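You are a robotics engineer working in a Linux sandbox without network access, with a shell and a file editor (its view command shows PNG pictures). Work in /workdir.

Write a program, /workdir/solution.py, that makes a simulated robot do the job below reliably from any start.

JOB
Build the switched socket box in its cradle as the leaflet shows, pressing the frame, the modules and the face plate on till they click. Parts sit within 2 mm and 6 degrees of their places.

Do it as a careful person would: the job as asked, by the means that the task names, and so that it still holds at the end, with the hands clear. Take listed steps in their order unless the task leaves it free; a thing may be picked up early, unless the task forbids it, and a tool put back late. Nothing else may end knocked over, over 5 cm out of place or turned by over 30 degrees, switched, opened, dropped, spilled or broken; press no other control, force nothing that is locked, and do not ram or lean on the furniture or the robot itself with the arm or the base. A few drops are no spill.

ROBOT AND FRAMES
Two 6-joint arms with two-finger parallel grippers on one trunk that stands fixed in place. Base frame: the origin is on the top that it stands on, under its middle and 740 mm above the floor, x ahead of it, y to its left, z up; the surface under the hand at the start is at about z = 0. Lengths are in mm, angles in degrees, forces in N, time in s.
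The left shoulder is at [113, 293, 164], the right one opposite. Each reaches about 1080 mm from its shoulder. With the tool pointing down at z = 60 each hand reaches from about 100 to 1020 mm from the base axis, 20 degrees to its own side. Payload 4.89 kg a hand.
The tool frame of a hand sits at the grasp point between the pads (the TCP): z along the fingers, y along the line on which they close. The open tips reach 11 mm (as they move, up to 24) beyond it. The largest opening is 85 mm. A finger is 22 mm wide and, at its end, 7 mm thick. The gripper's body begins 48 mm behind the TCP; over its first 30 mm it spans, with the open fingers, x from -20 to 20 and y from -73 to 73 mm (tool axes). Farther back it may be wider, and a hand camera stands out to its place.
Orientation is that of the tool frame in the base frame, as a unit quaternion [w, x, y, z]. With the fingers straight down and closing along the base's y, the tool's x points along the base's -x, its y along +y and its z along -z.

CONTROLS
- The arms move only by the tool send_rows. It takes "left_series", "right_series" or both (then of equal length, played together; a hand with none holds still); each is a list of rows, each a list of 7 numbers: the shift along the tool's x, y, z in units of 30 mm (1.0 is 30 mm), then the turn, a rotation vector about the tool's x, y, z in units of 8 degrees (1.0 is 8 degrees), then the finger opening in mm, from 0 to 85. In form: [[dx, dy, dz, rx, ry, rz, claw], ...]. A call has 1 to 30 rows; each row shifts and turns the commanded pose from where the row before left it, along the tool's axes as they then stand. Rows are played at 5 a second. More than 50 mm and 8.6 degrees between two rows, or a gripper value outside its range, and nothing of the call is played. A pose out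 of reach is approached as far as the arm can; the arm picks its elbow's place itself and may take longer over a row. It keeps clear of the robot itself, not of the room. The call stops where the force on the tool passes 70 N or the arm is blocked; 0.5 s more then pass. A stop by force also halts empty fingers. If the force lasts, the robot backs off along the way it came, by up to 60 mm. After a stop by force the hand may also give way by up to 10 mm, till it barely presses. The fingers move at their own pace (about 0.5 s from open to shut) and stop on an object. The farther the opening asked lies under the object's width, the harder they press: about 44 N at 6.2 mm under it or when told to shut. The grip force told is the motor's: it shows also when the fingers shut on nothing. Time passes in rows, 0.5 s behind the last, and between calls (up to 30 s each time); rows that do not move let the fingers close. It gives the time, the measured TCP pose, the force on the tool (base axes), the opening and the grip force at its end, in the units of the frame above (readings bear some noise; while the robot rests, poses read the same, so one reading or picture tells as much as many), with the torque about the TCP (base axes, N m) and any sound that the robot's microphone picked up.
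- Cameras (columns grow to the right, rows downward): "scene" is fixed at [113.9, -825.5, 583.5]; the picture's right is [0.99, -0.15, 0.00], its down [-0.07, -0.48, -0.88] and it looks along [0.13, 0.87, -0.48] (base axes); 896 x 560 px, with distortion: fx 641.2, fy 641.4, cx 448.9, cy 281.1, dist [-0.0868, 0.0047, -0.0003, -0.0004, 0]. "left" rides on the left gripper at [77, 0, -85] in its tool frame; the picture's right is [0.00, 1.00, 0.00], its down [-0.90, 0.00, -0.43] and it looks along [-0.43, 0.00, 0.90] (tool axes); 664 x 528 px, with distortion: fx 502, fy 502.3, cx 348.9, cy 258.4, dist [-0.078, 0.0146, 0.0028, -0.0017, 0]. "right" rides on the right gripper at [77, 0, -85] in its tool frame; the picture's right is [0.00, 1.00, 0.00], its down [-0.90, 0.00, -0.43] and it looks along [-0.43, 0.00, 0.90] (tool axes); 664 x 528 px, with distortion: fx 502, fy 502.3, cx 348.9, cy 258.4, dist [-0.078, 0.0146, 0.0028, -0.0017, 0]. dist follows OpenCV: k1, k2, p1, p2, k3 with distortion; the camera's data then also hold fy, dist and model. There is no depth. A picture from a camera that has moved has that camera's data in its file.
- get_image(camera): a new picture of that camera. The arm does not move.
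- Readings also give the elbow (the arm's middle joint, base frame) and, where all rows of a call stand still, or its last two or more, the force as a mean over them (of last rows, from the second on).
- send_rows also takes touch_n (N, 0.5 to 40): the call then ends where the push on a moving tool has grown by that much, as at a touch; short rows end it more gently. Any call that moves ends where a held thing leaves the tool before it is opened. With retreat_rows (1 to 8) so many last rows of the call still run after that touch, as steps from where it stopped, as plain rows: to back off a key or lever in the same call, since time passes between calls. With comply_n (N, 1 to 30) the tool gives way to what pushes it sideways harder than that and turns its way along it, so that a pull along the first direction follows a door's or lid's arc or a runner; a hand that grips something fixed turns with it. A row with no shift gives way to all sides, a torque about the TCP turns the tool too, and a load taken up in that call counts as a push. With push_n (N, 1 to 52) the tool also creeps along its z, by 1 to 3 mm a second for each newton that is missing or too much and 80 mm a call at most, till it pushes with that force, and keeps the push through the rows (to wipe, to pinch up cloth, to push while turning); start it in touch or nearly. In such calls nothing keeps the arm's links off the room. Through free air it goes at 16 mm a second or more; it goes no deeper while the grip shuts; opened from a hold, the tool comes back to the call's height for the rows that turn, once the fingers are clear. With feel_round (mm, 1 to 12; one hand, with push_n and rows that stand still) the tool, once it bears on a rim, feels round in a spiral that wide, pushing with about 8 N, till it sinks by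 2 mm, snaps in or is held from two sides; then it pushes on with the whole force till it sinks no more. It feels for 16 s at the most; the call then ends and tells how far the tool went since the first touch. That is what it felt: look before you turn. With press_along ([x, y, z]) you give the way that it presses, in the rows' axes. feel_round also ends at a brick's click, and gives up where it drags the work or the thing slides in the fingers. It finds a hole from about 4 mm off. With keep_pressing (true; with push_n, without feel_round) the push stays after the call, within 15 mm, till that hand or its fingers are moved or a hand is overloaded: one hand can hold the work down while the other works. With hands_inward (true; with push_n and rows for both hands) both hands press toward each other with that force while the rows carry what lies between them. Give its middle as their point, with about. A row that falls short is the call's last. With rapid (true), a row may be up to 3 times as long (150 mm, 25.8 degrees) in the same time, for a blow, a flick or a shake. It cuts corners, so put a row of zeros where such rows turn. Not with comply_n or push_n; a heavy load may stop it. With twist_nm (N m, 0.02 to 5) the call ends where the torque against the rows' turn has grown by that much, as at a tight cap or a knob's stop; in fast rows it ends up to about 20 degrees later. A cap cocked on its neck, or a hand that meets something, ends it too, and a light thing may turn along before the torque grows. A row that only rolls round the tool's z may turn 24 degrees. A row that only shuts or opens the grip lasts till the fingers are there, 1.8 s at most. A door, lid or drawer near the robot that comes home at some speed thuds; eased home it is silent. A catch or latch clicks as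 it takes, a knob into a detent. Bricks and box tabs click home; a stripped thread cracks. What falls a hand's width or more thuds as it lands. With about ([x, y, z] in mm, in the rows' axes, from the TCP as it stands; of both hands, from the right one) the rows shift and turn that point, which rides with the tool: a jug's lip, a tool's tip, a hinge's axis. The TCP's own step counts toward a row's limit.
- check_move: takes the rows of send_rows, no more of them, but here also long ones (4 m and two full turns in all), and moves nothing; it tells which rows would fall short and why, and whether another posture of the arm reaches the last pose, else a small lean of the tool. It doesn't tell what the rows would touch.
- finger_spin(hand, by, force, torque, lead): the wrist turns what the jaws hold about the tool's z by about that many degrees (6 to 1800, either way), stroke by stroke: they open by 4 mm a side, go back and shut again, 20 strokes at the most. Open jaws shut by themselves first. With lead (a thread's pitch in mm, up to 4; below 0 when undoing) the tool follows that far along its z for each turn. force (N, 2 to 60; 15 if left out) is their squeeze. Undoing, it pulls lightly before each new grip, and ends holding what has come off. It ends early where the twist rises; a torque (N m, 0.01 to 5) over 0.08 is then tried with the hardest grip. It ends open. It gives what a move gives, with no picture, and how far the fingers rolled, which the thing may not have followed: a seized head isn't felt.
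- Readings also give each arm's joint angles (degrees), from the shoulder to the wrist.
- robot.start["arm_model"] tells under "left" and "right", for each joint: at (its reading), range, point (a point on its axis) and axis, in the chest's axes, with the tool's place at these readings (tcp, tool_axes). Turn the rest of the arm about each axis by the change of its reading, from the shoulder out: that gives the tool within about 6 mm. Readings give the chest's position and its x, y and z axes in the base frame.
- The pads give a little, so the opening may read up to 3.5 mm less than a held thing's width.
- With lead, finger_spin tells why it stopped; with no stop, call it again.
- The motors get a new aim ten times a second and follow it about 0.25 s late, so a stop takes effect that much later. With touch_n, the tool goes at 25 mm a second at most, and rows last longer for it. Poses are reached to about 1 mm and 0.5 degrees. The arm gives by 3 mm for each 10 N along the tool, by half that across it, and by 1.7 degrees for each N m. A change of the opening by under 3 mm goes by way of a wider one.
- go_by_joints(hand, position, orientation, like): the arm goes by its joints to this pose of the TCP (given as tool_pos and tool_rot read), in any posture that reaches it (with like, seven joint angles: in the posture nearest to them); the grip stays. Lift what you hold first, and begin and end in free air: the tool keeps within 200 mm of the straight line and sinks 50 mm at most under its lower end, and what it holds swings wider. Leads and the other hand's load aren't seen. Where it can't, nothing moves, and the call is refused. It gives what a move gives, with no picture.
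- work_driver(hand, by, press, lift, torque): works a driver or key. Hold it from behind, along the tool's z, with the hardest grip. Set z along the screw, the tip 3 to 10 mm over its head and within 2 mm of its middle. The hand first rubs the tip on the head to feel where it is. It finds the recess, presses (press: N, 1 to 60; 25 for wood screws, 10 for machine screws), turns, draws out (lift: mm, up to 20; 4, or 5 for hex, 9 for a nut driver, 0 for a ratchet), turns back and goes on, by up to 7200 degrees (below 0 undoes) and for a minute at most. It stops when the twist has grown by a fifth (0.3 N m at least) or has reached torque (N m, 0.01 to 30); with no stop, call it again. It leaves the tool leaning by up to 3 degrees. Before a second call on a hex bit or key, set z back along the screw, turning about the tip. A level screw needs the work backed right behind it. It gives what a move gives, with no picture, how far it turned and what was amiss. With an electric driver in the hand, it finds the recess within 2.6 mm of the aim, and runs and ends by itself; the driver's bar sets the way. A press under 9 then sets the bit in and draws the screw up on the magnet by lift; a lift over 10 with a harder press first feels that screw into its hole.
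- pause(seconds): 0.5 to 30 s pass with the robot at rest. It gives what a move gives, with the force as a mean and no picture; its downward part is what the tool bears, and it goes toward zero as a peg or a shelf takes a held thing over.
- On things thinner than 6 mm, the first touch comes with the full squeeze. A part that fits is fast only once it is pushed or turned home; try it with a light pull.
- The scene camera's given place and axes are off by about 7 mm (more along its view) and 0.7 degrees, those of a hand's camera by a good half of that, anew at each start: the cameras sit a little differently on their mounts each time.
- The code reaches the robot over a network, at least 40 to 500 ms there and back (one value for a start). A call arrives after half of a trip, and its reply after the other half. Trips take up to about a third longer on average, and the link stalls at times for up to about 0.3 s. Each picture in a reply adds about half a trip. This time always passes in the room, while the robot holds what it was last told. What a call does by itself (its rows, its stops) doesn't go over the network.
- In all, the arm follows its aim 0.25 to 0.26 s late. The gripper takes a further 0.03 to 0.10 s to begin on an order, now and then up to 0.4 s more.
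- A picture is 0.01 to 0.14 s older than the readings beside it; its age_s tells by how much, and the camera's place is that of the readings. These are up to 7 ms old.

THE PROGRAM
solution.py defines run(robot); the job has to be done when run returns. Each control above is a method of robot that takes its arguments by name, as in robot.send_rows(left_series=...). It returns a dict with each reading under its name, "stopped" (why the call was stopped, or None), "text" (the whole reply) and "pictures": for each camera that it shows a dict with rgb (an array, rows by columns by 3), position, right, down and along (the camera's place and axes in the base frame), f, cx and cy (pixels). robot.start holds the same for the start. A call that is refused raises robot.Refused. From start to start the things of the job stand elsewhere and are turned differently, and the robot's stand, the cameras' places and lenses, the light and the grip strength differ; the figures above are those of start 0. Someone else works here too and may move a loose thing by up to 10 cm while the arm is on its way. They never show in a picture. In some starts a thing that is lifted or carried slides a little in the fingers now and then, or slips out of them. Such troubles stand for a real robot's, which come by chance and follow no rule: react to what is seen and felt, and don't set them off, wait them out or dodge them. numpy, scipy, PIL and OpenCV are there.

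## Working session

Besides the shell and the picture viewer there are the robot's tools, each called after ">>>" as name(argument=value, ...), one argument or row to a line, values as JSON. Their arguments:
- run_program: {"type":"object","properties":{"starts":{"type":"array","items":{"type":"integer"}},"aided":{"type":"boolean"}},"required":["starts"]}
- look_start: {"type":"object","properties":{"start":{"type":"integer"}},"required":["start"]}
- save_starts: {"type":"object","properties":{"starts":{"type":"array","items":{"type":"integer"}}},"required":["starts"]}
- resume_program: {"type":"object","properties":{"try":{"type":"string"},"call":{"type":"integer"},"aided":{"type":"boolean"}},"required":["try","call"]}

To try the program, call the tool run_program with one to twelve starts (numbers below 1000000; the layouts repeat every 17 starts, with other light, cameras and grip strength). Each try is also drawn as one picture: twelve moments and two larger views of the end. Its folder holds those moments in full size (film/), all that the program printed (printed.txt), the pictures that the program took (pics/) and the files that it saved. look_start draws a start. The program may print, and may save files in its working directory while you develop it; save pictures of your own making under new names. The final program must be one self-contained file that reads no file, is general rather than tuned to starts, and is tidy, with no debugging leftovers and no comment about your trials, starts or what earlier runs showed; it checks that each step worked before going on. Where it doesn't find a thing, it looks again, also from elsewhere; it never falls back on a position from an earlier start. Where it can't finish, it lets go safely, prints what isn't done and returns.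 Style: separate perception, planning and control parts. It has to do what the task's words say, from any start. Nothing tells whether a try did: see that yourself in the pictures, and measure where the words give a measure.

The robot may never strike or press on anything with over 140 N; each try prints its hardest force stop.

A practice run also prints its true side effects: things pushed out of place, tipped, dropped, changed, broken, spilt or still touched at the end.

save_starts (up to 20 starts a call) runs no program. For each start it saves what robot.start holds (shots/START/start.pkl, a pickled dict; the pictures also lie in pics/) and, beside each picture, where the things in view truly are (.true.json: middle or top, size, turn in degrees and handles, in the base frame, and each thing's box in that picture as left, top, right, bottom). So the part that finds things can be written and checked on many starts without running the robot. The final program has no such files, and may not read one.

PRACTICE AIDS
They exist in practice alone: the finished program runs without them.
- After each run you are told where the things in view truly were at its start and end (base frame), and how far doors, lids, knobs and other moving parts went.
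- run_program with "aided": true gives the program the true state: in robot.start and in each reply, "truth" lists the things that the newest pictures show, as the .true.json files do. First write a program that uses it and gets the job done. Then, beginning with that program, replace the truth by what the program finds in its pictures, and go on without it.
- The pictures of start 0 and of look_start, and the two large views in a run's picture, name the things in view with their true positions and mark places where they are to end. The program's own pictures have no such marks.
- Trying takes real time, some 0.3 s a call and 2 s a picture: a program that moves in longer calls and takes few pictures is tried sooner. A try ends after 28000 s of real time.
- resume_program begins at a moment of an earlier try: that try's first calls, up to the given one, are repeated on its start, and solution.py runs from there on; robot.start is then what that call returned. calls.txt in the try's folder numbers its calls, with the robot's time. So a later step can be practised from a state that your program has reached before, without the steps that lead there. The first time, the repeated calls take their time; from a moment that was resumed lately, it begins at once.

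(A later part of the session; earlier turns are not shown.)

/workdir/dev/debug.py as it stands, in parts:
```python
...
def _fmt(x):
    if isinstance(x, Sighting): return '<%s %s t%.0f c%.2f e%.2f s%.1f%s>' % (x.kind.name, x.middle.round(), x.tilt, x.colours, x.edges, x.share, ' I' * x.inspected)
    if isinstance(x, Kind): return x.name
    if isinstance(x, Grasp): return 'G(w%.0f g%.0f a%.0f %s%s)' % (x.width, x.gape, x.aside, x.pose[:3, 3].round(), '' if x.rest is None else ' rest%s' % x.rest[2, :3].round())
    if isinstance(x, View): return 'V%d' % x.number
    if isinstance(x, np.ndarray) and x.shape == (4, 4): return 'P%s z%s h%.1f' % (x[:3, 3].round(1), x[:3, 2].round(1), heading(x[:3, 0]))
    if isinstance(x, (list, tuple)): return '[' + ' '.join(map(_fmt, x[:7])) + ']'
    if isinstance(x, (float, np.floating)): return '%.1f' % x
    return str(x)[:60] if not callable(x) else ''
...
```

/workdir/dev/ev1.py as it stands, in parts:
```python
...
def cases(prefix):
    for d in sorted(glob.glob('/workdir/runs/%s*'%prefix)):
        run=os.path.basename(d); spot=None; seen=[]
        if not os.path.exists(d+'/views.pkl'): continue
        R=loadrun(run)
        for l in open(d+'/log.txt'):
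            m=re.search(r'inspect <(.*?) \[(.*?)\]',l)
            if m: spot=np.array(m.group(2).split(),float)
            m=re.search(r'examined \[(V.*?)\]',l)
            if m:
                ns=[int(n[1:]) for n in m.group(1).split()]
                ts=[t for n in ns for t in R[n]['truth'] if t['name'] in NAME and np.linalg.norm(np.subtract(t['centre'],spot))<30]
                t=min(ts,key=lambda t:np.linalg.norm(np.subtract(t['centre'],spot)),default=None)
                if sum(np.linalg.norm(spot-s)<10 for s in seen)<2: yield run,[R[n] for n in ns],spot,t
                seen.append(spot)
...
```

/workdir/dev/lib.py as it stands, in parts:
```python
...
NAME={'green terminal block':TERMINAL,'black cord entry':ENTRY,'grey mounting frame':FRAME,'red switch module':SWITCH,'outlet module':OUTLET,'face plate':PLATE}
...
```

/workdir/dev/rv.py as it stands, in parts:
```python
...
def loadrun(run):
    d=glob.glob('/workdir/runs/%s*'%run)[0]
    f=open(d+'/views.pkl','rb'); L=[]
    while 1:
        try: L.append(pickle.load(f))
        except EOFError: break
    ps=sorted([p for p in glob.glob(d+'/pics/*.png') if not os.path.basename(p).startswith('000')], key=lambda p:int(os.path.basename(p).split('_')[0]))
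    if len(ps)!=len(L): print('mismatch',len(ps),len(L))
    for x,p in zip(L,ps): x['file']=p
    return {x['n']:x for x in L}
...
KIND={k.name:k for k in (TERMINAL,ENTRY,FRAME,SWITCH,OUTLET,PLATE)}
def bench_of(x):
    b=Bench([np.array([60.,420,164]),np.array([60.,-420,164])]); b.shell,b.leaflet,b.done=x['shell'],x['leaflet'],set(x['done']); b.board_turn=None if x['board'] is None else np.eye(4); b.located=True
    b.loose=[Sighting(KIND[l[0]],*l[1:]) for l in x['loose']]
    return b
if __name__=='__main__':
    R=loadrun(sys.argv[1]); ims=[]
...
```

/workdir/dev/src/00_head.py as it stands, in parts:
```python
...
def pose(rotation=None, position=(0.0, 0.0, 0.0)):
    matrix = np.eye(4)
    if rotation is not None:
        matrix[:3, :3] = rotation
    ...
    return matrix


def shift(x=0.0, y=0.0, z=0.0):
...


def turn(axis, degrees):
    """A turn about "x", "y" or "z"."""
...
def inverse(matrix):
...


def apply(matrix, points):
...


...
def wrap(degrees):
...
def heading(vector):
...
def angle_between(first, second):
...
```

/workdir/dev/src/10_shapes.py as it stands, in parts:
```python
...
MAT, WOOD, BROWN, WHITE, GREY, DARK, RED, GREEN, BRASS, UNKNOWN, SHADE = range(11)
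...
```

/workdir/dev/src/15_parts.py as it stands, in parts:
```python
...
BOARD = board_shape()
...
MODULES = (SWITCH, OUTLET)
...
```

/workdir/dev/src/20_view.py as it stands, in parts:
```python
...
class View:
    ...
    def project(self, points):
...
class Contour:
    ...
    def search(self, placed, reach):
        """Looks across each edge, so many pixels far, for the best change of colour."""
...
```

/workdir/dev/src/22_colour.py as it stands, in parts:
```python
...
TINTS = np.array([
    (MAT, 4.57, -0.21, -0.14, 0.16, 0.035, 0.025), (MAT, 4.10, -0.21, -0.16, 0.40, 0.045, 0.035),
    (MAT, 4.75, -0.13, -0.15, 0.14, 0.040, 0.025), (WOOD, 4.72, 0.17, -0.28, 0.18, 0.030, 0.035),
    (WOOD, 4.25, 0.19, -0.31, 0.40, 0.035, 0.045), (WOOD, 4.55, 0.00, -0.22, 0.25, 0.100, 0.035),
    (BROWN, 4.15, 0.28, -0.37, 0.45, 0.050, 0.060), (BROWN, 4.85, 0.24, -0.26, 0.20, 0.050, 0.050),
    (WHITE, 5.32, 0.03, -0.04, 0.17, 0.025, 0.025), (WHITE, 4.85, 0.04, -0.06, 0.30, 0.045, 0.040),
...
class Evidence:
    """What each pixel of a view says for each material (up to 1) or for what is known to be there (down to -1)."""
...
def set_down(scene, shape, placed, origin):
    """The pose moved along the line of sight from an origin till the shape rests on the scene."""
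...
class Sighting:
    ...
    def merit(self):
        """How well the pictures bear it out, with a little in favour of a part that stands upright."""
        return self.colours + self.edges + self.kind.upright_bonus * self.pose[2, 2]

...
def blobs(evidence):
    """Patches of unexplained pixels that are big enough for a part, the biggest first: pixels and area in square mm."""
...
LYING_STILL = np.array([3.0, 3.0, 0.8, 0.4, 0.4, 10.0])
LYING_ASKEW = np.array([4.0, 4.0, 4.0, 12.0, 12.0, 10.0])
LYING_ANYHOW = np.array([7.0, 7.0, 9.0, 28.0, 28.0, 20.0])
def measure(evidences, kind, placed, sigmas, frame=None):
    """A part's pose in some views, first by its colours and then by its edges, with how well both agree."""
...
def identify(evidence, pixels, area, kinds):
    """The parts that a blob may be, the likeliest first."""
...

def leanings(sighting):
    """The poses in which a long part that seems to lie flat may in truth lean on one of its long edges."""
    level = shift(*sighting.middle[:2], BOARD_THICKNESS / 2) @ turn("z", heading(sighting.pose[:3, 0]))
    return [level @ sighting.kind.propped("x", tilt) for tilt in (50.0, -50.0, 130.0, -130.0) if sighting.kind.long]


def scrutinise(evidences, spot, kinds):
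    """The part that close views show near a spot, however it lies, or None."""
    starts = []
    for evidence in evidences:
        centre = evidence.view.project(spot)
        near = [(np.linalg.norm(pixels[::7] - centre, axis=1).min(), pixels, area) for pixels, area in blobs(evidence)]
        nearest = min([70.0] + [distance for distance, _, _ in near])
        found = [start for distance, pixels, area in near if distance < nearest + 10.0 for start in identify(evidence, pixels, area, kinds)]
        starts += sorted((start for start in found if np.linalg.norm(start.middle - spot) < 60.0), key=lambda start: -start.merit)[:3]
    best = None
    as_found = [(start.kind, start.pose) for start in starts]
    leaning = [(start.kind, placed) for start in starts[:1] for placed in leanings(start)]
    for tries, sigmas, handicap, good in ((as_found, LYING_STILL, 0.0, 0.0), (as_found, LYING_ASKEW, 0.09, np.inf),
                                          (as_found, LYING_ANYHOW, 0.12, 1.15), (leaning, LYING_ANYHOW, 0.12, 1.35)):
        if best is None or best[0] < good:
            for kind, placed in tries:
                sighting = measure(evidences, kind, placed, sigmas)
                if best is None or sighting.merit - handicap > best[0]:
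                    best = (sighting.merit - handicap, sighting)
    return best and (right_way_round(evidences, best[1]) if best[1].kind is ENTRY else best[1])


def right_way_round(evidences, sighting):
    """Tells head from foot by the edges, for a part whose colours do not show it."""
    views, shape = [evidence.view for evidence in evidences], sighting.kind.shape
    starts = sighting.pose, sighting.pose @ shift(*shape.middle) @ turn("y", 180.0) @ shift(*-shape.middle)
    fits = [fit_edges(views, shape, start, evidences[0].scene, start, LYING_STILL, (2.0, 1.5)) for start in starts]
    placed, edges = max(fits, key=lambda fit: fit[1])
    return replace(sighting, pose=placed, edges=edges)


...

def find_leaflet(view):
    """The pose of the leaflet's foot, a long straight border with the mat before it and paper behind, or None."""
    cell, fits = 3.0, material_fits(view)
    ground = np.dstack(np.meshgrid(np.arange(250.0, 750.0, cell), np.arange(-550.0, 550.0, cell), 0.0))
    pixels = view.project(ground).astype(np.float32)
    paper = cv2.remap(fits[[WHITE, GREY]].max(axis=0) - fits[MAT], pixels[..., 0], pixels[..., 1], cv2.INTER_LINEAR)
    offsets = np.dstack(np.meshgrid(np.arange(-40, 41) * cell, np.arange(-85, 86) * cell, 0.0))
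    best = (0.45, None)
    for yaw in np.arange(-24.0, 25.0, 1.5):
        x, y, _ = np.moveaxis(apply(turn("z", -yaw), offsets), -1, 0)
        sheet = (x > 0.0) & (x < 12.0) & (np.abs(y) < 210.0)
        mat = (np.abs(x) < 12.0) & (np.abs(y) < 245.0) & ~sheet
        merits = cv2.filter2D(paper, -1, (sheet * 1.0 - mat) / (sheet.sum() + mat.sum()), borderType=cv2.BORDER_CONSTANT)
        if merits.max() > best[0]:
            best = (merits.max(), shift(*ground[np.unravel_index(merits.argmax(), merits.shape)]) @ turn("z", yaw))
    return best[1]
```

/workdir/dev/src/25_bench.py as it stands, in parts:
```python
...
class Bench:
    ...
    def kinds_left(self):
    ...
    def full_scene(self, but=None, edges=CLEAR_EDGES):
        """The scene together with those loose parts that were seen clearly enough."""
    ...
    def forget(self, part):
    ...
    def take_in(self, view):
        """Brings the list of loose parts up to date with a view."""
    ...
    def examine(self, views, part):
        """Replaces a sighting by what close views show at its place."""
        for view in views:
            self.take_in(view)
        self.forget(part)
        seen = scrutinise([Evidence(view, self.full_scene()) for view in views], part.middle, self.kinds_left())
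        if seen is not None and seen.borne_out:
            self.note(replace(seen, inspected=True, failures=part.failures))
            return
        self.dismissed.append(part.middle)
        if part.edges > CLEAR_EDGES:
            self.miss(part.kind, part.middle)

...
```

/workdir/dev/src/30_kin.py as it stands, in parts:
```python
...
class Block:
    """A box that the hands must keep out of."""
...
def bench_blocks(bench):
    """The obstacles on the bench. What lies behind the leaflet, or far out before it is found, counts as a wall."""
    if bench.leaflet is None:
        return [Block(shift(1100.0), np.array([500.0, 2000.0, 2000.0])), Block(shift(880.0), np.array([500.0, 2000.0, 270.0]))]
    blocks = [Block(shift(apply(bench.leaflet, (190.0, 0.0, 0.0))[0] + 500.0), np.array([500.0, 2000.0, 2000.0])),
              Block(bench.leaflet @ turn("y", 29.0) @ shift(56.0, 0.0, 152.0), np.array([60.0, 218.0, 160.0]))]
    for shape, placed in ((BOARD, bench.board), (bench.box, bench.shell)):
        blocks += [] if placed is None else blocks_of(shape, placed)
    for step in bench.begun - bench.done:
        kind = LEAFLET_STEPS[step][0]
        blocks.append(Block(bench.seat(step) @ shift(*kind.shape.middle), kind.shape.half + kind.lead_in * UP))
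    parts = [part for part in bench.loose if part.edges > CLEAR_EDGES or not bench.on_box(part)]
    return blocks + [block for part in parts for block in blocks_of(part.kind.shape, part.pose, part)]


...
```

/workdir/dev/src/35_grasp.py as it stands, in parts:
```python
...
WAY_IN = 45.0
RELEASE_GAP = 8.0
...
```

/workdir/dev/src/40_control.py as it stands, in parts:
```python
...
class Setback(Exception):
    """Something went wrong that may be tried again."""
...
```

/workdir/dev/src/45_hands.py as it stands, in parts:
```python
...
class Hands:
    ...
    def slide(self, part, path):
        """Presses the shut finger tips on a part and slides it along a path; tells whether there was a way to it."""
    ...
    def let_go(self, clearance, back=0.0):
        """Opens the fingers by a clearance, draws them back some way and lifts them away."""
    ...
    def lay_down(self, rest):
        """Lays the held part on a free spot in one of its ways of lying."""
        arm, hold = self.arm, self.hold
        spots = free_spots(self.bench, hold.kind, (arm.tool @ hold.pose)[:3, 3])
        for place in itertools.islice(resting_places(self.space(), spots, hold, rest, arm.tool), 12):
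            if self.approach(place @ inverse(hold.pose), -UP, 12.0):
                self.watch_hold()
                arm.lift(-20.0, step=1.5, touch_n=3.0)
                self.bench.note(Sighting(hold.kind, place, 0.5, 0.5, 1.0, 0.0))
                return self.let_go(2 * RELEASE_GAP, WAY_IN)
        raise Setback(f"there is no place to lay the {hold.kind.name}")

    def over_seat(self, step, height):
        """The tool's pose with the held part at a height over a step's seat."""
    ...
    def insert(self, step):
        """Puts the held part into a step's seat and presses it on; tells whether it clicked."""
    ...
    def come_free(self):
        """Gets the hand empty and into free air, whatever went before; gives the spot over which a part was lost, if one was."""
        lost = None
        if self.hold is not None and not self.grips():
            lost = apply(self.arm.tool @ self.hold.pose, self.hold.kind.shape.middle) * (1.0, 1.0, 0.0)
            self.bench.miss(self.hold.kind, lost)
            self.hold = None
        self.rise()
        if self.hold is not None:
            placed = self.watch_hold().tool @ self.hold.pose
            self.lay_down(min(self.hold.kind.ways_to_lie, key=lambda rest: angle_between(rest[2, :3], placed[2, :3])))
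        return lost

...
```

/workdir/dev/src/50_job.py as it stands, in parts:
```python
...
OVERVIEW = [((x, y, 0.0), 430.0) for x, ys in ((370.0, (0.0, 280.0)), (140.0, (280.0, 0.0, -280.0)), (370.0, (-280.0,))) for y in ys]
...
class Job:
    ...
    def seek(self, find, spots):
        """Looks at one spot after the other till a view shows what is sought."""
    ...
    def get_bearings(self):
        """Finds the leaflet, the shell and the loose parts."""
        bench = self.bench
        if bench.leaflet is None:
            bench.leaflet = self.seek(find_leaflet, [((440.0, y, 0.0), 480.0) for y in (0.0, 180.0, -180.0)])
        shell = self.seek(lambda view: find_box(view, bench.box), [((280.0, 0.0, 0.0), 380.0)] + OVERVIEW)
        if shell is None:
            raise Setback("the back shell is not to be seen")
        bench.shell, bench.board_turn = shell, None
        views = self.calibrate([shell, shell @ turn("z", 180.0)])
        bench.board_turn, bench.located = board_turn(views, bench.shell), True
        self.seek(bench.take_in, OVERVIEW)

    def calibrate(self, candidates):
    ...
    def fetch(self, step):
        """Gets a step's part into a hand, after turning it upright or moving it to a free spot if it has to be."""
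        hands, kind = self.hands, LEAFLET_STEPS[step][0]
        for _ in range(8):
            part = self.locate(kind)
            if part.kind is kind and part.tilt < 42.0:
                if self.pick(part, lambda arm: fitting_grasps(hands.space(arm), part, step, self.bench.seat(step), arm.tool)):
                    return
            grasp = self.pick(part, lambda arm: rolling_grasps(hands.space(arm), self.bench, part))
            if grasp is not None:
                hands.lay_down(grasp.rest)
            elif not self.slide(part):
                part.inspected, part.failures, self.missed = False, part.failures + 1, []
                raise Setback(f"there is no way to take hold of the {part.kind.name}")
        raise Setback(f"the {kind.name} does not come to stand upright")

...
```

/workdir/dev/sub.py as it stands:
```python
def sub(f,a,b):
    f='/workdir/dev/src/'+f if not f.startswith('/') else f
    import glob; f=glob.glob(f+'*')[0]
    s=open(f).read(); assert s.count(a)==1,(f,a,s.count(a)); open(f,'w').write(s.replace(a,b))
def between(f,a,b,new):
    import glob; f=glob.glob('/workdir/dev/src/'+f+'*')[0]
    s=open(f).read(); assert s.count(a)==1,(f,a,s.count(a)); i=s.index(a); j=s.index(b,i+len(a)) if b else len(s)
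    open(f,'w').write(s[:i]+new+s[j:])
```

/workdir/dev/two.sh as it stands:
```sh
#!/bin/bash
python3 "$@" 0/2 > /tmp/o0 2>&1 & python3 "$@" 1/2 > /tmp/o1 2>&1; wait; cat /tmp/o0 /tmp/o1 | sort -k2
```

View /tmp/a.png

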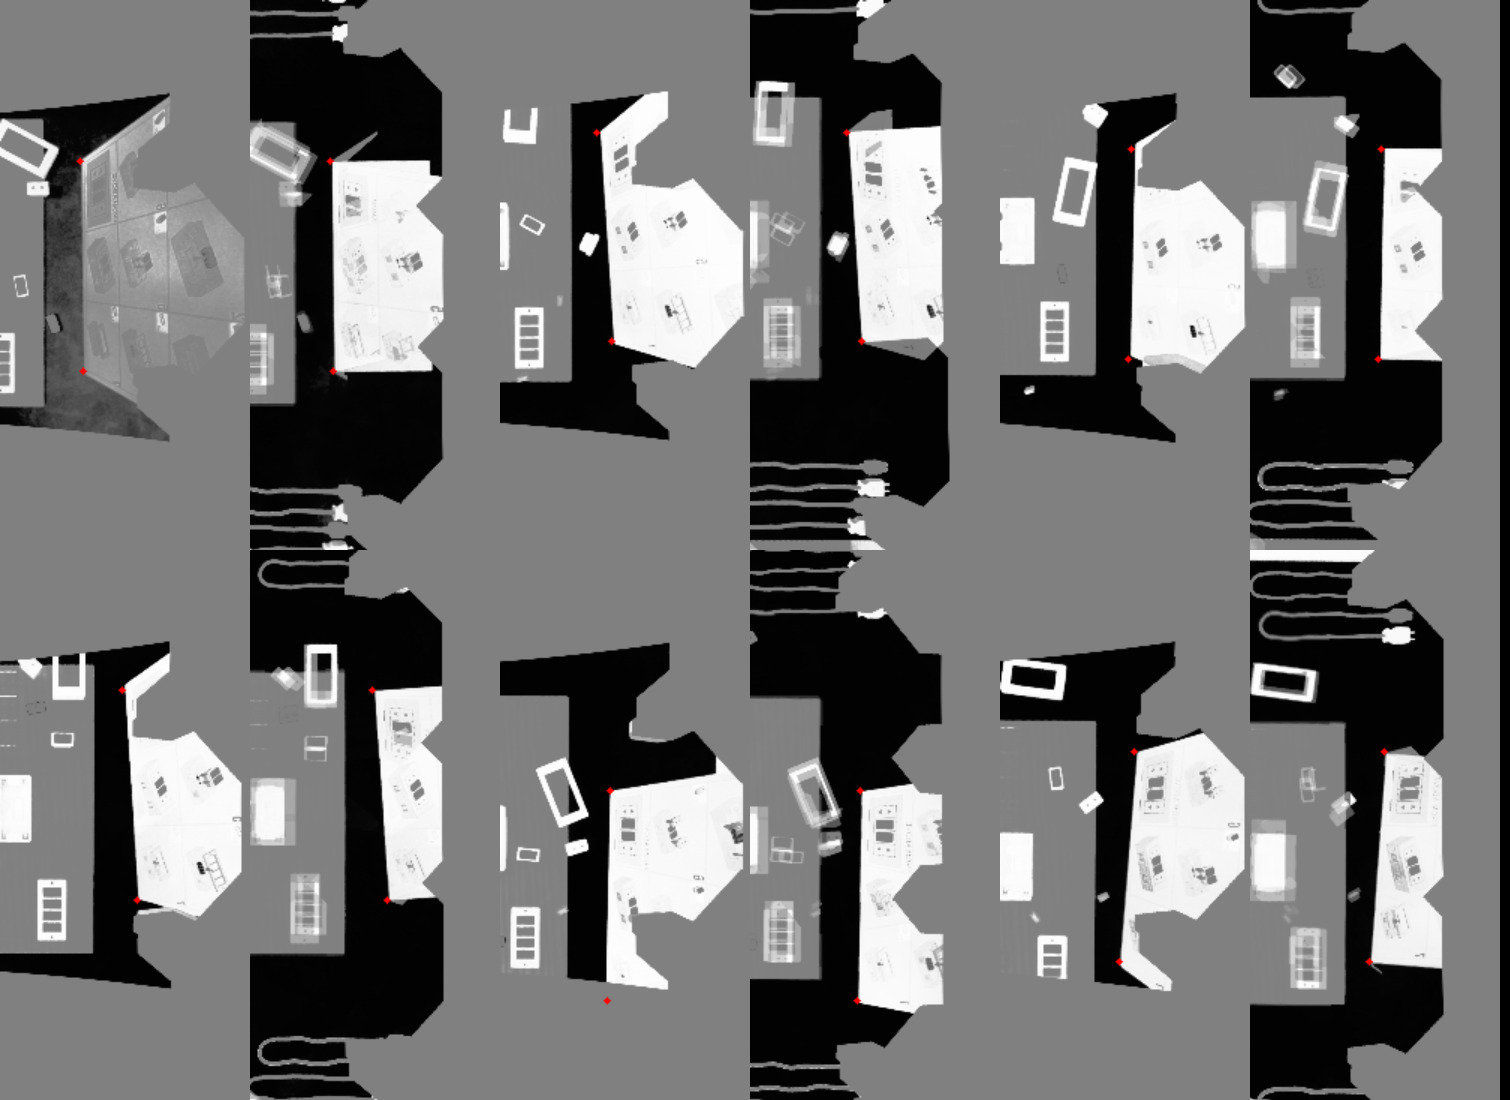

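```bash
cd /workdir/dev; cat > /tmp/e.py <<'EOF'
import sys; sys.path.insert(0,'/workdir/dev')
from sub import *
between('22','def find_leaflet(view):','    offsets = np.dstack','''def paper_on(ground, view):
    """For points of the table, whether a view shows paper (1) or mat (-1) there, and whether it shows them at all."""
    shown = (~Evidence(view, []).hidden).astype(np.float32)
    paper = (view.fits[[WHITE, GREY]].max(axis=0) - view.fits[MAT]) * shown
    pixels = view.project(ground).astype(np.float32)
    return [cv2.remap(layer, pixels[..., 0], pixels[..., 1], cv2.INTER_LINEAR) for layer in (paper, shown)]


def find_leaflet(*views):
    """The pose of the leaflet's foot, a long straight border with the mat before it and paper behind, or None."""
    cell = 3.0
    ground = np.dstack(np.meshgrid(np.arange(250.0, 750.0, cell), np.arange(-550.0, 550.0, cell), 0.0))
    paper, shown = sum((paper_on(ground, view) for view in views), np.zeros((2, *ground.shape[:2])))
    paper /= np.maximum(shown, 1.0)
''')
sub('50','''        self.seek(bench.take_in, OVERVIEW)
''','''        overview = []
        self.seek(overview.append, OVERVIEW)
        if (leaflet := find_leaflet(*overview)) is not None:
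            bench.leaflet = leaflet
        for view in overview:
            bench.take_in(view)
''')
sub('45','''        """Lays the held part on a free spot in one of its ways of lying."""''','''        """Lays the held part on a free spot in one of its ways of lying; tells whether there was a way to one."""''')
sub('45','''                return self.let_go(2 * RELEASE_GAP, WAY_IN)
        self.set_down()
        raise Setback(f"there is no place to lay the {hold.kind.name}")
''','''                self.let_go(2 * RELEASE_GAP, WAY_IN)
                return True
        return False
''')
sub('45','''            self.lay_down(min(self.hold.kind.ways_to_lie, key=lambda rest: angle_between(rest[2, :3], placed[2, :3])))
''','''            if not self.lay_down(min(self.hold.kind.ways_to_lie, key=lambda rest: angle_between(rest[2, :3], placed[2, :3]))):
                self.set_down()
''')
sub('50','''            if grasp is not None:
                hands.lay_down(grasp.rest)
            elif not self.slide(part):
''','''            if grasp is not None and not hands.lay_down(grasp.rest):
                raise Setback(f"there is no place to lay the {part.kind.name}")
            if grasp is None and not self.slide(part):
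''')
# scrutinise
between('22','def leanings(sighting):','def scrutinise','')
between('22','def scrutinise(','def right_way_round','''def scrutinise(evidences, rough, kinds):
    """The part that close views show at the place of a rough sighting, however it lies."""
    starts = []
    for evidence in evidences:
        centre = evidence.view.project(rough.middle)
        near = [(np.linalg.norm(pixels[::7] - centre, axis=1).min(), pixels, area) for pixels, area in blobs(evidence)]
        nearest = min([70.0] + [distance for distance, _, _ in near])
        found = [start for distance, pixels, area in near if distance < nearest + 10.0 for start in identify(evidence, pixels, area, kinds)]
        starts += sorted((start for start in found if np.linalg.norm(start.middle - rough.middle) < 60.0), key=lambda start: -start.merit)[:3]
    starts += [rough] * rough.kind.long
    best = None
    for sigmas, handicap, good in ((LYING_STILL, 0.0, 0.0), (LYING_ASKEW, 0.09, np.inf), (LYING_ANYHOW, 0.12, 1.15)):
        if best is None or best[0] < good:
            for start in starts:
                sighting = measure(evidences, start.kind, start.pose, sigmas)
                if best is None or sighting.merit - handicap > best[0]:
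                    best = (sighting.merit - handicap, sighting)
    return best and right_way_round(evidences, best[1])


''')
sub('22','at the place of a rough sighting, however it lies."""','at the place of a rough sighting, however it lies, or None."""')
sub('25','for view in views], part.middle, self.kinds_left())','for view in views], part, self.kinds_left())')
sub('22','''        """How well the pictures bear it out, with a little in favour of a part that stands upright."""
        return self.colours + self.edges + self.kind.upright_bonus * self.pose[2, 2]''','''        """How well the pictures bear it out, with a little in favour of a part that stands upright. A long part can hardly hide."""
        return self.colours * (self.share if self.kind.long else 1.0) + self.edges + self.kind.upright_bonus * self.pose[2, 2]''')
EOF
python3 /tmp/e.py; cat > lf3.py <<'EOF'
from rv import *
for d in sorted(glob.glob('/workdir/runs/%s*'%sys.argv[1])):
    R=loadrun(os.path.basename(d)); xs=list(R.values())
    t=[t for x in xs for t in x['truth'] if 'leaflet' in t['name']][0]
    out=[]
    for grp in ([xs[0]],[x for x in xs if x['board'] is not None][:6],[]):
        L=find_leaflet(*map(view,grp))
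        out.append(None if L is None else (apply(inverse(L),t['centre'])[:2].round(),round(wrap(t['yaw']+90-heading(L[:3,0])),1)))
    print(d[-3:],*out)
EOF
python3 lf3.py 029
cat > ev8.py <<'EOF'
# replays examine() of logged runs with the logged rough sighting:  ev8.py PREFIX long|all k/n
from rv import *
import re
def cases(prefix):
    for d in sorted(glob.glob('/workdir/runs/%s*'%prefix)):
        run=os.path.basename(d); R=loadrun(run); fallen=set()
        for l in open(d+'/log.txt'):
            m=re.search(r'inspect <(.*?) \[(.*?)\]',l)
            if m: spot=np.array(m.group(2).split(),float); K=KIND[m.group(1)]
            m=re.search(r"the (.*?) is not in its place",l)
            if m: fallen=fallen|({KIND[m.group(1)]} if KIND[m.group(1)] not in MODULES else set(MODULES))
            m=re.search(r'examined \[(V.*?)\]',l)
            if m:
                ns=[int(n[1:]) for n in m.group(1).split()]
                ts=[t for n in ns for t in R[n]['truth'] if t['name'] in NAME and np.linalg.norm(np.subtract(t['centre'],spot))<30 and (not K.long or NAME[t['name']] is K)]
                yield run,[R[n] for n in ns],spot,K,min(ts,key=lambda t:np.linalg.norm(np.subtract(t['centre'],spot)),default=None),fallen
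if __name__=='__main__':
    k,n=map(int,sys.argv[3].split('/'))
    for run,xs,spot,K,t,fallen in [c for c in cases(sys.argv[1]) if sys.argv[2]=='all' or c[3].long and c[4] and (sys.argv[2]=='long' or 5<c[4]['tilt']<175)][k::n]:
        b=bench_of(xs[-1]); b.fallen=fallen; p=min(b.loose,key=lambda p:np.linalg.norm(p.middle-spot)); b.forget(p)
        s=scrutinise([Evidence(view(x),b.full_scene()) for x in xs],p,b.kinds_left())
        bad=s is not None and s.borne_out if t is None else s is None or s.kind is not NAME[t['name']] or abs(s.tilt-t['tilt'])>8 or np.linalg.norm(s.middle-t['centre'])>2.5 or not s.borne_out
        print('BAD' if bad else 'ok ',run[-3:],[x['n'] for x in xs],t and (t['name'][-8:],t['tilt']),s and '%s t%.0f c%.2f e%.2f s%.1f'%(s.kind.name,s.tilt,s.colours,s.edges,s.share),'' if not(t and s) else (s.middle-t['centre']).round(1),flush=True)
EOF
time ./two.sh ev8.py 029 long | awk '/BAD/ || !/t0 /'
```

```text
401 None (array([96.,  1.]), np.float64(0.5)) None
403 (array([92.,  7.]), np.float64(-1.0)) (array([95., -2.]), np.float64(-1.0)) None
404 (array([93.,  6.]), np.float64(-0.5)) (array([93.,  3.]), np.float64(-0.5)) None
405 (array([95., 18.]), np.float64(-1.0)) (array([94., -4.]), np.float64(0.5)) None
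406 (array([99., 39.]), np.float64(-0.5)) (array([95.,  1.]), np.float64(-0.5)) None
408 (array([ 94., -11.]), np.float64(-0.5)) (array([95., -2.]), np.float64(-0.5)) None
              ~~~~~~~~^~~~~~~~~~~~~~~~~
              ~~~~~~~~^~~~~~~~~~~~~~~~~
  File "/workdir/dev/ev8.py", line 21, in <module>
  File "/workdir/dev/ev8.py", line 21, in <module>
  File "/workdir/dev/src/22_colour.py", line 338, in scrutinise
  File "/workdir/dev/src/22_colour.py", line 338, in scrutinise
Traceback (most recent call last):
Traceback (most recent call last):
TypeError: can't multiply sequence by non-int of type 'numpy.bool'
TypeError: can't multiply sequence by non-int of type 'numpy.bool'
    s=scrutinise([Evidence(view(x),b.full_scene()) for x in xs],p,b.kinds_left())
    s=scrutinise([Evidence(view(x),b.full_scene()) for x in xs],p,b.kinds_left())
real	0m1.300s
user	0m2.282s
sys	0m0.166s
```

```bash
cd /workdir/dev; python3 - <<'EOF'
from sub import *
sub('22','''    starts = []
    for evidence in evidences:
        centre''','''    starts = [rough] if rough.kind.long else []
    for evidence in evidences:
        centre''')
sub('22','''    starts += [rough] * rough.kind.long
''','')
between('30','    if bench.leaflet is None:\n        return [Block','    for shape, placed in ((BOARD','''    if bench.leaflet is None:
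        blocks = [Block(shift(1100.0), np.array([500.0, 2000.0, 2000.0])), Block(shift(880.0), np.array([500.0, 2000.0, 270.0]))]
    else:
        blocks = [Block(shift(apply(bench.leaflet, (190.0, 0.0, 0.0))[0] + 500.0), np.array([500.0, 2000.0, 2000.0])),
                  Block(bench.leaflet @ turn("y", 29.0) @ shift(56.0, 0.0, 152.0), np.array([60.0, 222.0, 160.0]))]
''')
EOF
time ./two.sh ev8.py 029 long | awk '/BAD/ || !/t0 /'
cat > wb.py <<'EOF'
from rv import *
def cast0(view):
    logs = np.log(view.rgb + 6.0)
    tints = np.dstack([logs.mean(axis=2), logs[..., 0] - logs[..., 1], logs[..., 2] - logs[..., 1]])
    samples, references = tints[::8, ::8].reshape(-1, 3), TINTS[(0, 3), 1:4]
    c = np.zeros(3, np.float32)
    for spread in (0.09, 0.07, 0.05, 0.04, 0.04):
        offsets = samples[:, None] - references - c
        weights = np.exp(-0.5 * np.square(offsets / (0.4, spread, spread)).sum(axis=2))
        c += (offsets * weights[..., None]).sum(axis=(0, 1)) / (weights.sum() + 20.0)
    return c
for d in sorted(glob.glob('/workdir/runs/%s*'%sys.argv[1])):
    R=loadrun(os.path.basename(d))
    for side in ('left','right'):
        xs=[x for x in R.values() if x['side']==side]
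        if not xs: continue
        C=np.array([cast0(view(x)) for x in xs]); m=np.median(C,0); dev=np.abs(C-m)[:,1:].max(1)
        print(d[-3:],side,len(xs),m,C.std(0),[(xs[i]['n'],(C[i]-m).round(2).tolist()) for i in np.argsort(-dev)[:3]] if 0 else ' '.join('%d%s'%(xs[i]['n'],C[i]-m) for i in np.argsort(-dev)[:3]))
EOF
python3 wb.py 029
```

```text
ok  401 [281, 284] ('ng frame', 21) frame t21 c0.67 e0.74 s1.0 [ 0.1 -0.4  0.2]
ok  401 [520, 523] ('ce plate', 50) face plate t49 c0.24 e0.83 s1.0 [0.2 0.3 0. ]
ok  401 [530, 533] ('ce plate', 50) face plate t50 c0.40 e0.82 s1.0 [0.4 0.2 0.3]
ok  401 [589, 592] ('ce plate', 180) face plate t180 c0.81 e0.65 s1.0 [ 0.1 -0.3 -0.6]
ok  403 [192, 195] ('ng frame', 180) frame t180 c0.85 e0.84 s1.0 [-0.2  0.4 -0.5]
ok  403 [251, 254] ('ng frame', 20) frame t20 c0.77 e0.63 s1.0 [-0.1 -0.4  0.4]
ok  403 [273, 276] ('ng frame', 20) frame t20 c0.75 e0.63 s1.0 [-0.7 -0.1  0.4]
ok  403 [614, 617] ('ce plate', 171) face plate t171 c0.88 e0.60 s1.0 [-0.4  0.3  0.2]
ok  403 [656, 659] ('ce plate', 171) face plate t171 c0.88 e0.60 s1.0 [0.3 0.6 0.9]
ok  403 [705, 708] ('ce plate', 171) face plate t171 c0.88 e0.61 s1.0 [-0.1  0.6 -0.2]
ok  403 [752, 755] ('ce plate', 171) face plate t171 c0.88 e0.60 s1.0 [ 0.  -0.1  0.5]
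ok  403 [799, 802] ('ce plate', 171) face plate t172 c0.87 e0.61 s1.0 [0.2 0.7 0.5]
ok  403 [847, 851] ('ce plate', 171) face plate t172 c0.88 e0.67 s1.0 [-0.7  0.6  0.8]
ok  403 [890, 893] ('ce plate', 172) face plate t172 c0.89 e0.61 s1.0 [0.3 0.6 0.5]
ok  403 [939, 944] ('ce plate', 172) face plate t172 c0.87 e0.68 s1.0 [ 0.4 -0.3 -0.3]
ok  404 [183, 186] ('ng frame', 180) frame t180 c0.75 e0.75 s1.0 [-0.1 -0.3 -0.2]
ok  404 [240, 243] ('ng frame', 50) frame t51 c0.61 e0.58 s1.0 [-0.1  0.   1. ]
ok  404 [452, 455] ('ce plate', 180) face plate t180 c0.74 e0.63 s1.0 [-0.  -0.1 -1. ]
ok  404 [510, 513] ('ce plate', 51) face plate t50 c0.48 e0.77 s1.0 [-0.2  0.4 -0. ]
ok  404 [559, 562] ('ce plate', 180) face plate t180 c0.67 e0.75 s1.0 [-0.1  0.7 -1.4]
ok  404 [576, 579] ('ce plate', 180) face plate t180 c0.64 e0.60 s1.0 [1.1 0.5 0.2]
ok  405 [182, 185] ('ng frame', 180) frame t180 c0.76 e0.79 s1.0 [ 0.1 -0.2 -0.5]
ok  405 [236, 239] ('ng frame', 43) frame t43 c0.63 e0.57 s1.0 [-0.4 -0.3 -0.2]
ok  405 [411, 414] ('ce plate', 0) face plate t1 c0.90 e0.76 s1.0 [-0.8  0.4  0.5]
ok  405 [440, 444] ('ce plate', 180) face plate t180 c0.82 e0.72 s1.0 [-0.2  0.5 -0.1]
ok  405 [497, 500] ('ce plate', 180) face plate t180 c0.89 e0.68 s1.0 [ 0.1  0.5 -0.2]
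ok  405 [527, 530] ('ce plate', 0) face plate t1 c0.82 e0.77 s1.0 [0.6 0.3 0.1]
ok  405 [556, 559] ('ce plate', 180) face plate t180 c0.60 e0.69 s1.0 [ 0.4 -0.5  0.3]
ok  406 [198, 201] ('ng frame', 180) frame t180 c0.76 e0.82 s1.0 [ 0.3 -0.3 -0.5]
ok  406 [458, 461] ('ce plate', 176) face plate t176 c0.58 e0.65 s1.0 [-0.4  0.7  1.3]
ok  406 [515, 518] ('ce plate', 50) face plate t50 c-0.00 e0.85 s1.0 [0.8 0.2 0.1]
ok  406 [521, 524] ('ce plate', 50) face plate t50 c0.20 e0.77 s1.0 [ 0.4  0.1 -0.3]
ok  406 [547, 550] ('ce plate', 50) face plate t50 c0.17 e0.71 s1.0 [-0.   0.7  1. ]
ok  406 [676, 679] ('ce plate', 51) face plate t51 c0.28 e0.80 s1.0 [-0.4 -0.5 -0.9]
ok  406 [685, 688] ('ce plate', 51) face plate t51 c0.24 e0.85 s1.0 [-0.2 -0.  -0.4]
ok  406 [694, 697] ('ce plate', 51) face plate t51 c0.29 e0.80 s1.0 [-0.3 -0.5 -0.3]
ok  406 [743, 746] ('ce plate', 39) face plate t39 c0.48 e0.79 s1.0 [0.7 0.2 0.3]
ok  408 [229, 232] ('ng frame', 24) frame t24 c0.30 e0.75 s1.0 [-0.8  0.2  0.3]
ok  408 [517, 520] ('ce plate', 180) face plate t180 c0.73 e0.65 s1.0 [-0.4  0.5  0.1]
ok  408 [574, 577] ('ce plate', 180) face plate t180 c0.79 e0.63 s1.0 [-0.   0.4 -0. ]
ok  408 [627, 630] ('ce plate', 180) face plate t180 c0.84 e0.70 s1.0 [ 0.4 -0.2 -0.7]
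BAD 406 [527, 530] ('ce plate', 50) face plate t36 c0.26 e0.49 s1.0 [-0.8  0.6 -0.7]
BAD 406 [541, 544] ('ce plate', 50) face plate t168 c0.49 e0.47 s0.5 [ -6.8  -0.1 -16.7]
401 right 159 [-0.11  0.05 -0.06] [0.11 0.02 0.02] 58[ 0.36 -0.07  0.14] 78[-0.16 -0.05  0.12] 617[ 0.03 -0.01  0.09]
403 right 237 [-0.35  0.06 -0.07] [0.11 0.01 0.01] 643[0.05 0.01 0.07] 634[-0.38 -0.07  0.03] 675[-0.18 -0.06  0.04]
404 left 84 [-0.09 -0.04  0.02] [0.07 0.01 0.  ] 588[-0.04 -0.02  0.01] 605[-0.12 -0.02  0.01] 611[-0.04 -0.02  0.01]
404 right 74 [-0.2  -0.05  0.02] [0.09 0.01 0.01] 171[0.26 0.03 0.05] 201[0.16 0.03 0.02] 117[0.04 0.02 0.03]
405 right 153 [-0.36  0.04 -0.  ] [0.1  0.02 0.02] 539[-0.08 -0.06  0.03] 533[-0.12 -0.05  0.04] 481[-0.09 -0.05  0.03]
406 left 121 [ 0.01  0.05 -0.05] [0.12 0.02 0.02] 631[ 0.07 -0.07  0.16] 571[-0.05 -0.08  0.16] 357[ 0.01  0.05 -0.01]
406 right 83 [ 0.06  0.05 -0.06] [0.11 0.02 0.01] 214[-0.37  0.04 -0.01] 133[ 0.1  -0.04  0.02] 182[ 0.25 -0.04  0.02]
408 right 169 [-0.04  0.02 -0.05] [0.08 0.01 0.01] 444[ 0.14 -0.04  0.01] 114[-0.02  0.03 -0.04] 117[-0.04  0.03 -0.03]
real	1m32.128s
user	2m57.938s
sys	0m0.721s
```

```bash
cd /workdir/dev; ./L 029_start401 49 90; python3 rv.py 029_start401 7 55 58 78 617 52
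```

```text
 49 60 sought None
 49 60 leaflet P[412. 47. 0.] h0.0 board P[185.1 -24.9 9. ] h-90.1
 49 60 <face plate [ 299. -243. 17.] t0 c0.82 e0.91 s0.9>
 49 60 <switch [296. 19. 24.] t0 c0.78 e0.98 s1.0>
 49 60 <frame [255. 165. 23.] t0 c0.83 e0.76 s1.0>
 49 60 <switch [419. 548. 15.] t180 c0.49 e0.26 s0.7>
 49 60 <entry [162. 529. 9.] t180 c0.57 e0.29 s0.7>
 49 60 <switch [131. 94. 24.] t0 c0.73 e0.92 s1.0>
 49 60 <entry [122. 305. 9.] t0 c0.71 e0.52 s1.0>
 49 60 <term [354. 94. 7.] t90 c0.64 e0.60 s1.0>
 49 60 <entry [ 21. -111. 9.] t0 c0.61 e0.93 s1.0>
 49 60 <face plate [ 476. -200. 8.] t0 c0.68 e0.33 s1.0>
 49 60 <outlet [ 413. -555. 14.] t0 c0.56 e0.33 s1.0>
 49 60 <outlet [ 327. -162. 23.] t0 c0.86 e0.89 s1.0>
 49 60 <outlet [ 430. -478. 13.] t0 c0.54 e0.34 s0.6>
 49 60 fetch 0
 49 60 inspect <term [354. 94. 7.] t90 c0.64 e0.60 s1.0>
 55 69 examined [V52 V55] <term [354. 94. 8.] t180 c0.67 e0.43 s1.0 I>h159.2 T[ 0.2 -0.3 0.5] yaw-110 tilt90
 55 69 pick <term [354. 94. 8.] t180 c0.67 e0.43 s1.0 I> G(w34 g48 a0 [ 19. 0. -15.] rest[ 1. -0. -0.])
 58 77 part V58 True [<term [354. 94. 7.] t180 c0.24 e0.42 s1.0>] h159.8 T[-0.3 -0.3 0.4] yaw-110 tilt90
 62 84 SETBACK Setback('the fingers did not close on the term')
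 63 85 fetch 0
 63 85 inspect <term [354. 94. 7.] t180 c0.67 e0.43 s1.0>
 69 91 examined [V66 V69] <term [364. 84. 7.] t91 c0.73 e0.48 s1.0 I>h-16.5 T[-0.1 -0.3 0.2] yaw-86 tilt90
 69 91 pick <term [364. 84. 7.] t91 c0.73 e0.48 s1.0 I> G(w34 g48 a0 [18. 0. 7.] rest[ 1. -0. -0.])
 72 99 part V72 True [<term [364. 84. 7.] t90 c0.61 e0.49 s1.0>] h-22.2 T[-0.2 -0.4 0.5] yaw-86 tilt90
 78 106 hold V78 q0.47/0.55 in tool [-0.5 0.1 18.2] pitch89.7 h-33.4 T[ 0.2 -0.5 0.8] yaw-86 tilt90
 78 106 picked True right 34.1
 78 106 lay_down P[ 7.6 -0.1 7.1] z[-1. 0. -0.] h134.5
 81 110 hold V81 q0.51/0.60 in tool [-0.5 0. 18.2] pitch89.7 h-4.8 T[0.8 0.5 0.3] yaw-70 tilt90
 82 114 ! row 11 (right) [] [260.5, -29.1, 34.7] [-0.1, 0.1, 1.4] 34.1
 82 114 let_go 16.0 45.0
 84 117 inspect <term [260. -30. 16.] t91 c0.50 e0.50 s1.0>
 90 121 examined [V87 V90] <term [260. -29. 16.] t90 c0.63 e0.64 s1.0 I>h-11.4 T[ 0.5 -0.2 0.2] yaw-70 tilt90
 90 121 pick <term [260. -29. 16.] t90 c0.63 e0.64 s1.0 I> G(w34 g48 a0 [23. 0. 25.] rest[0. 0. 1.])
```

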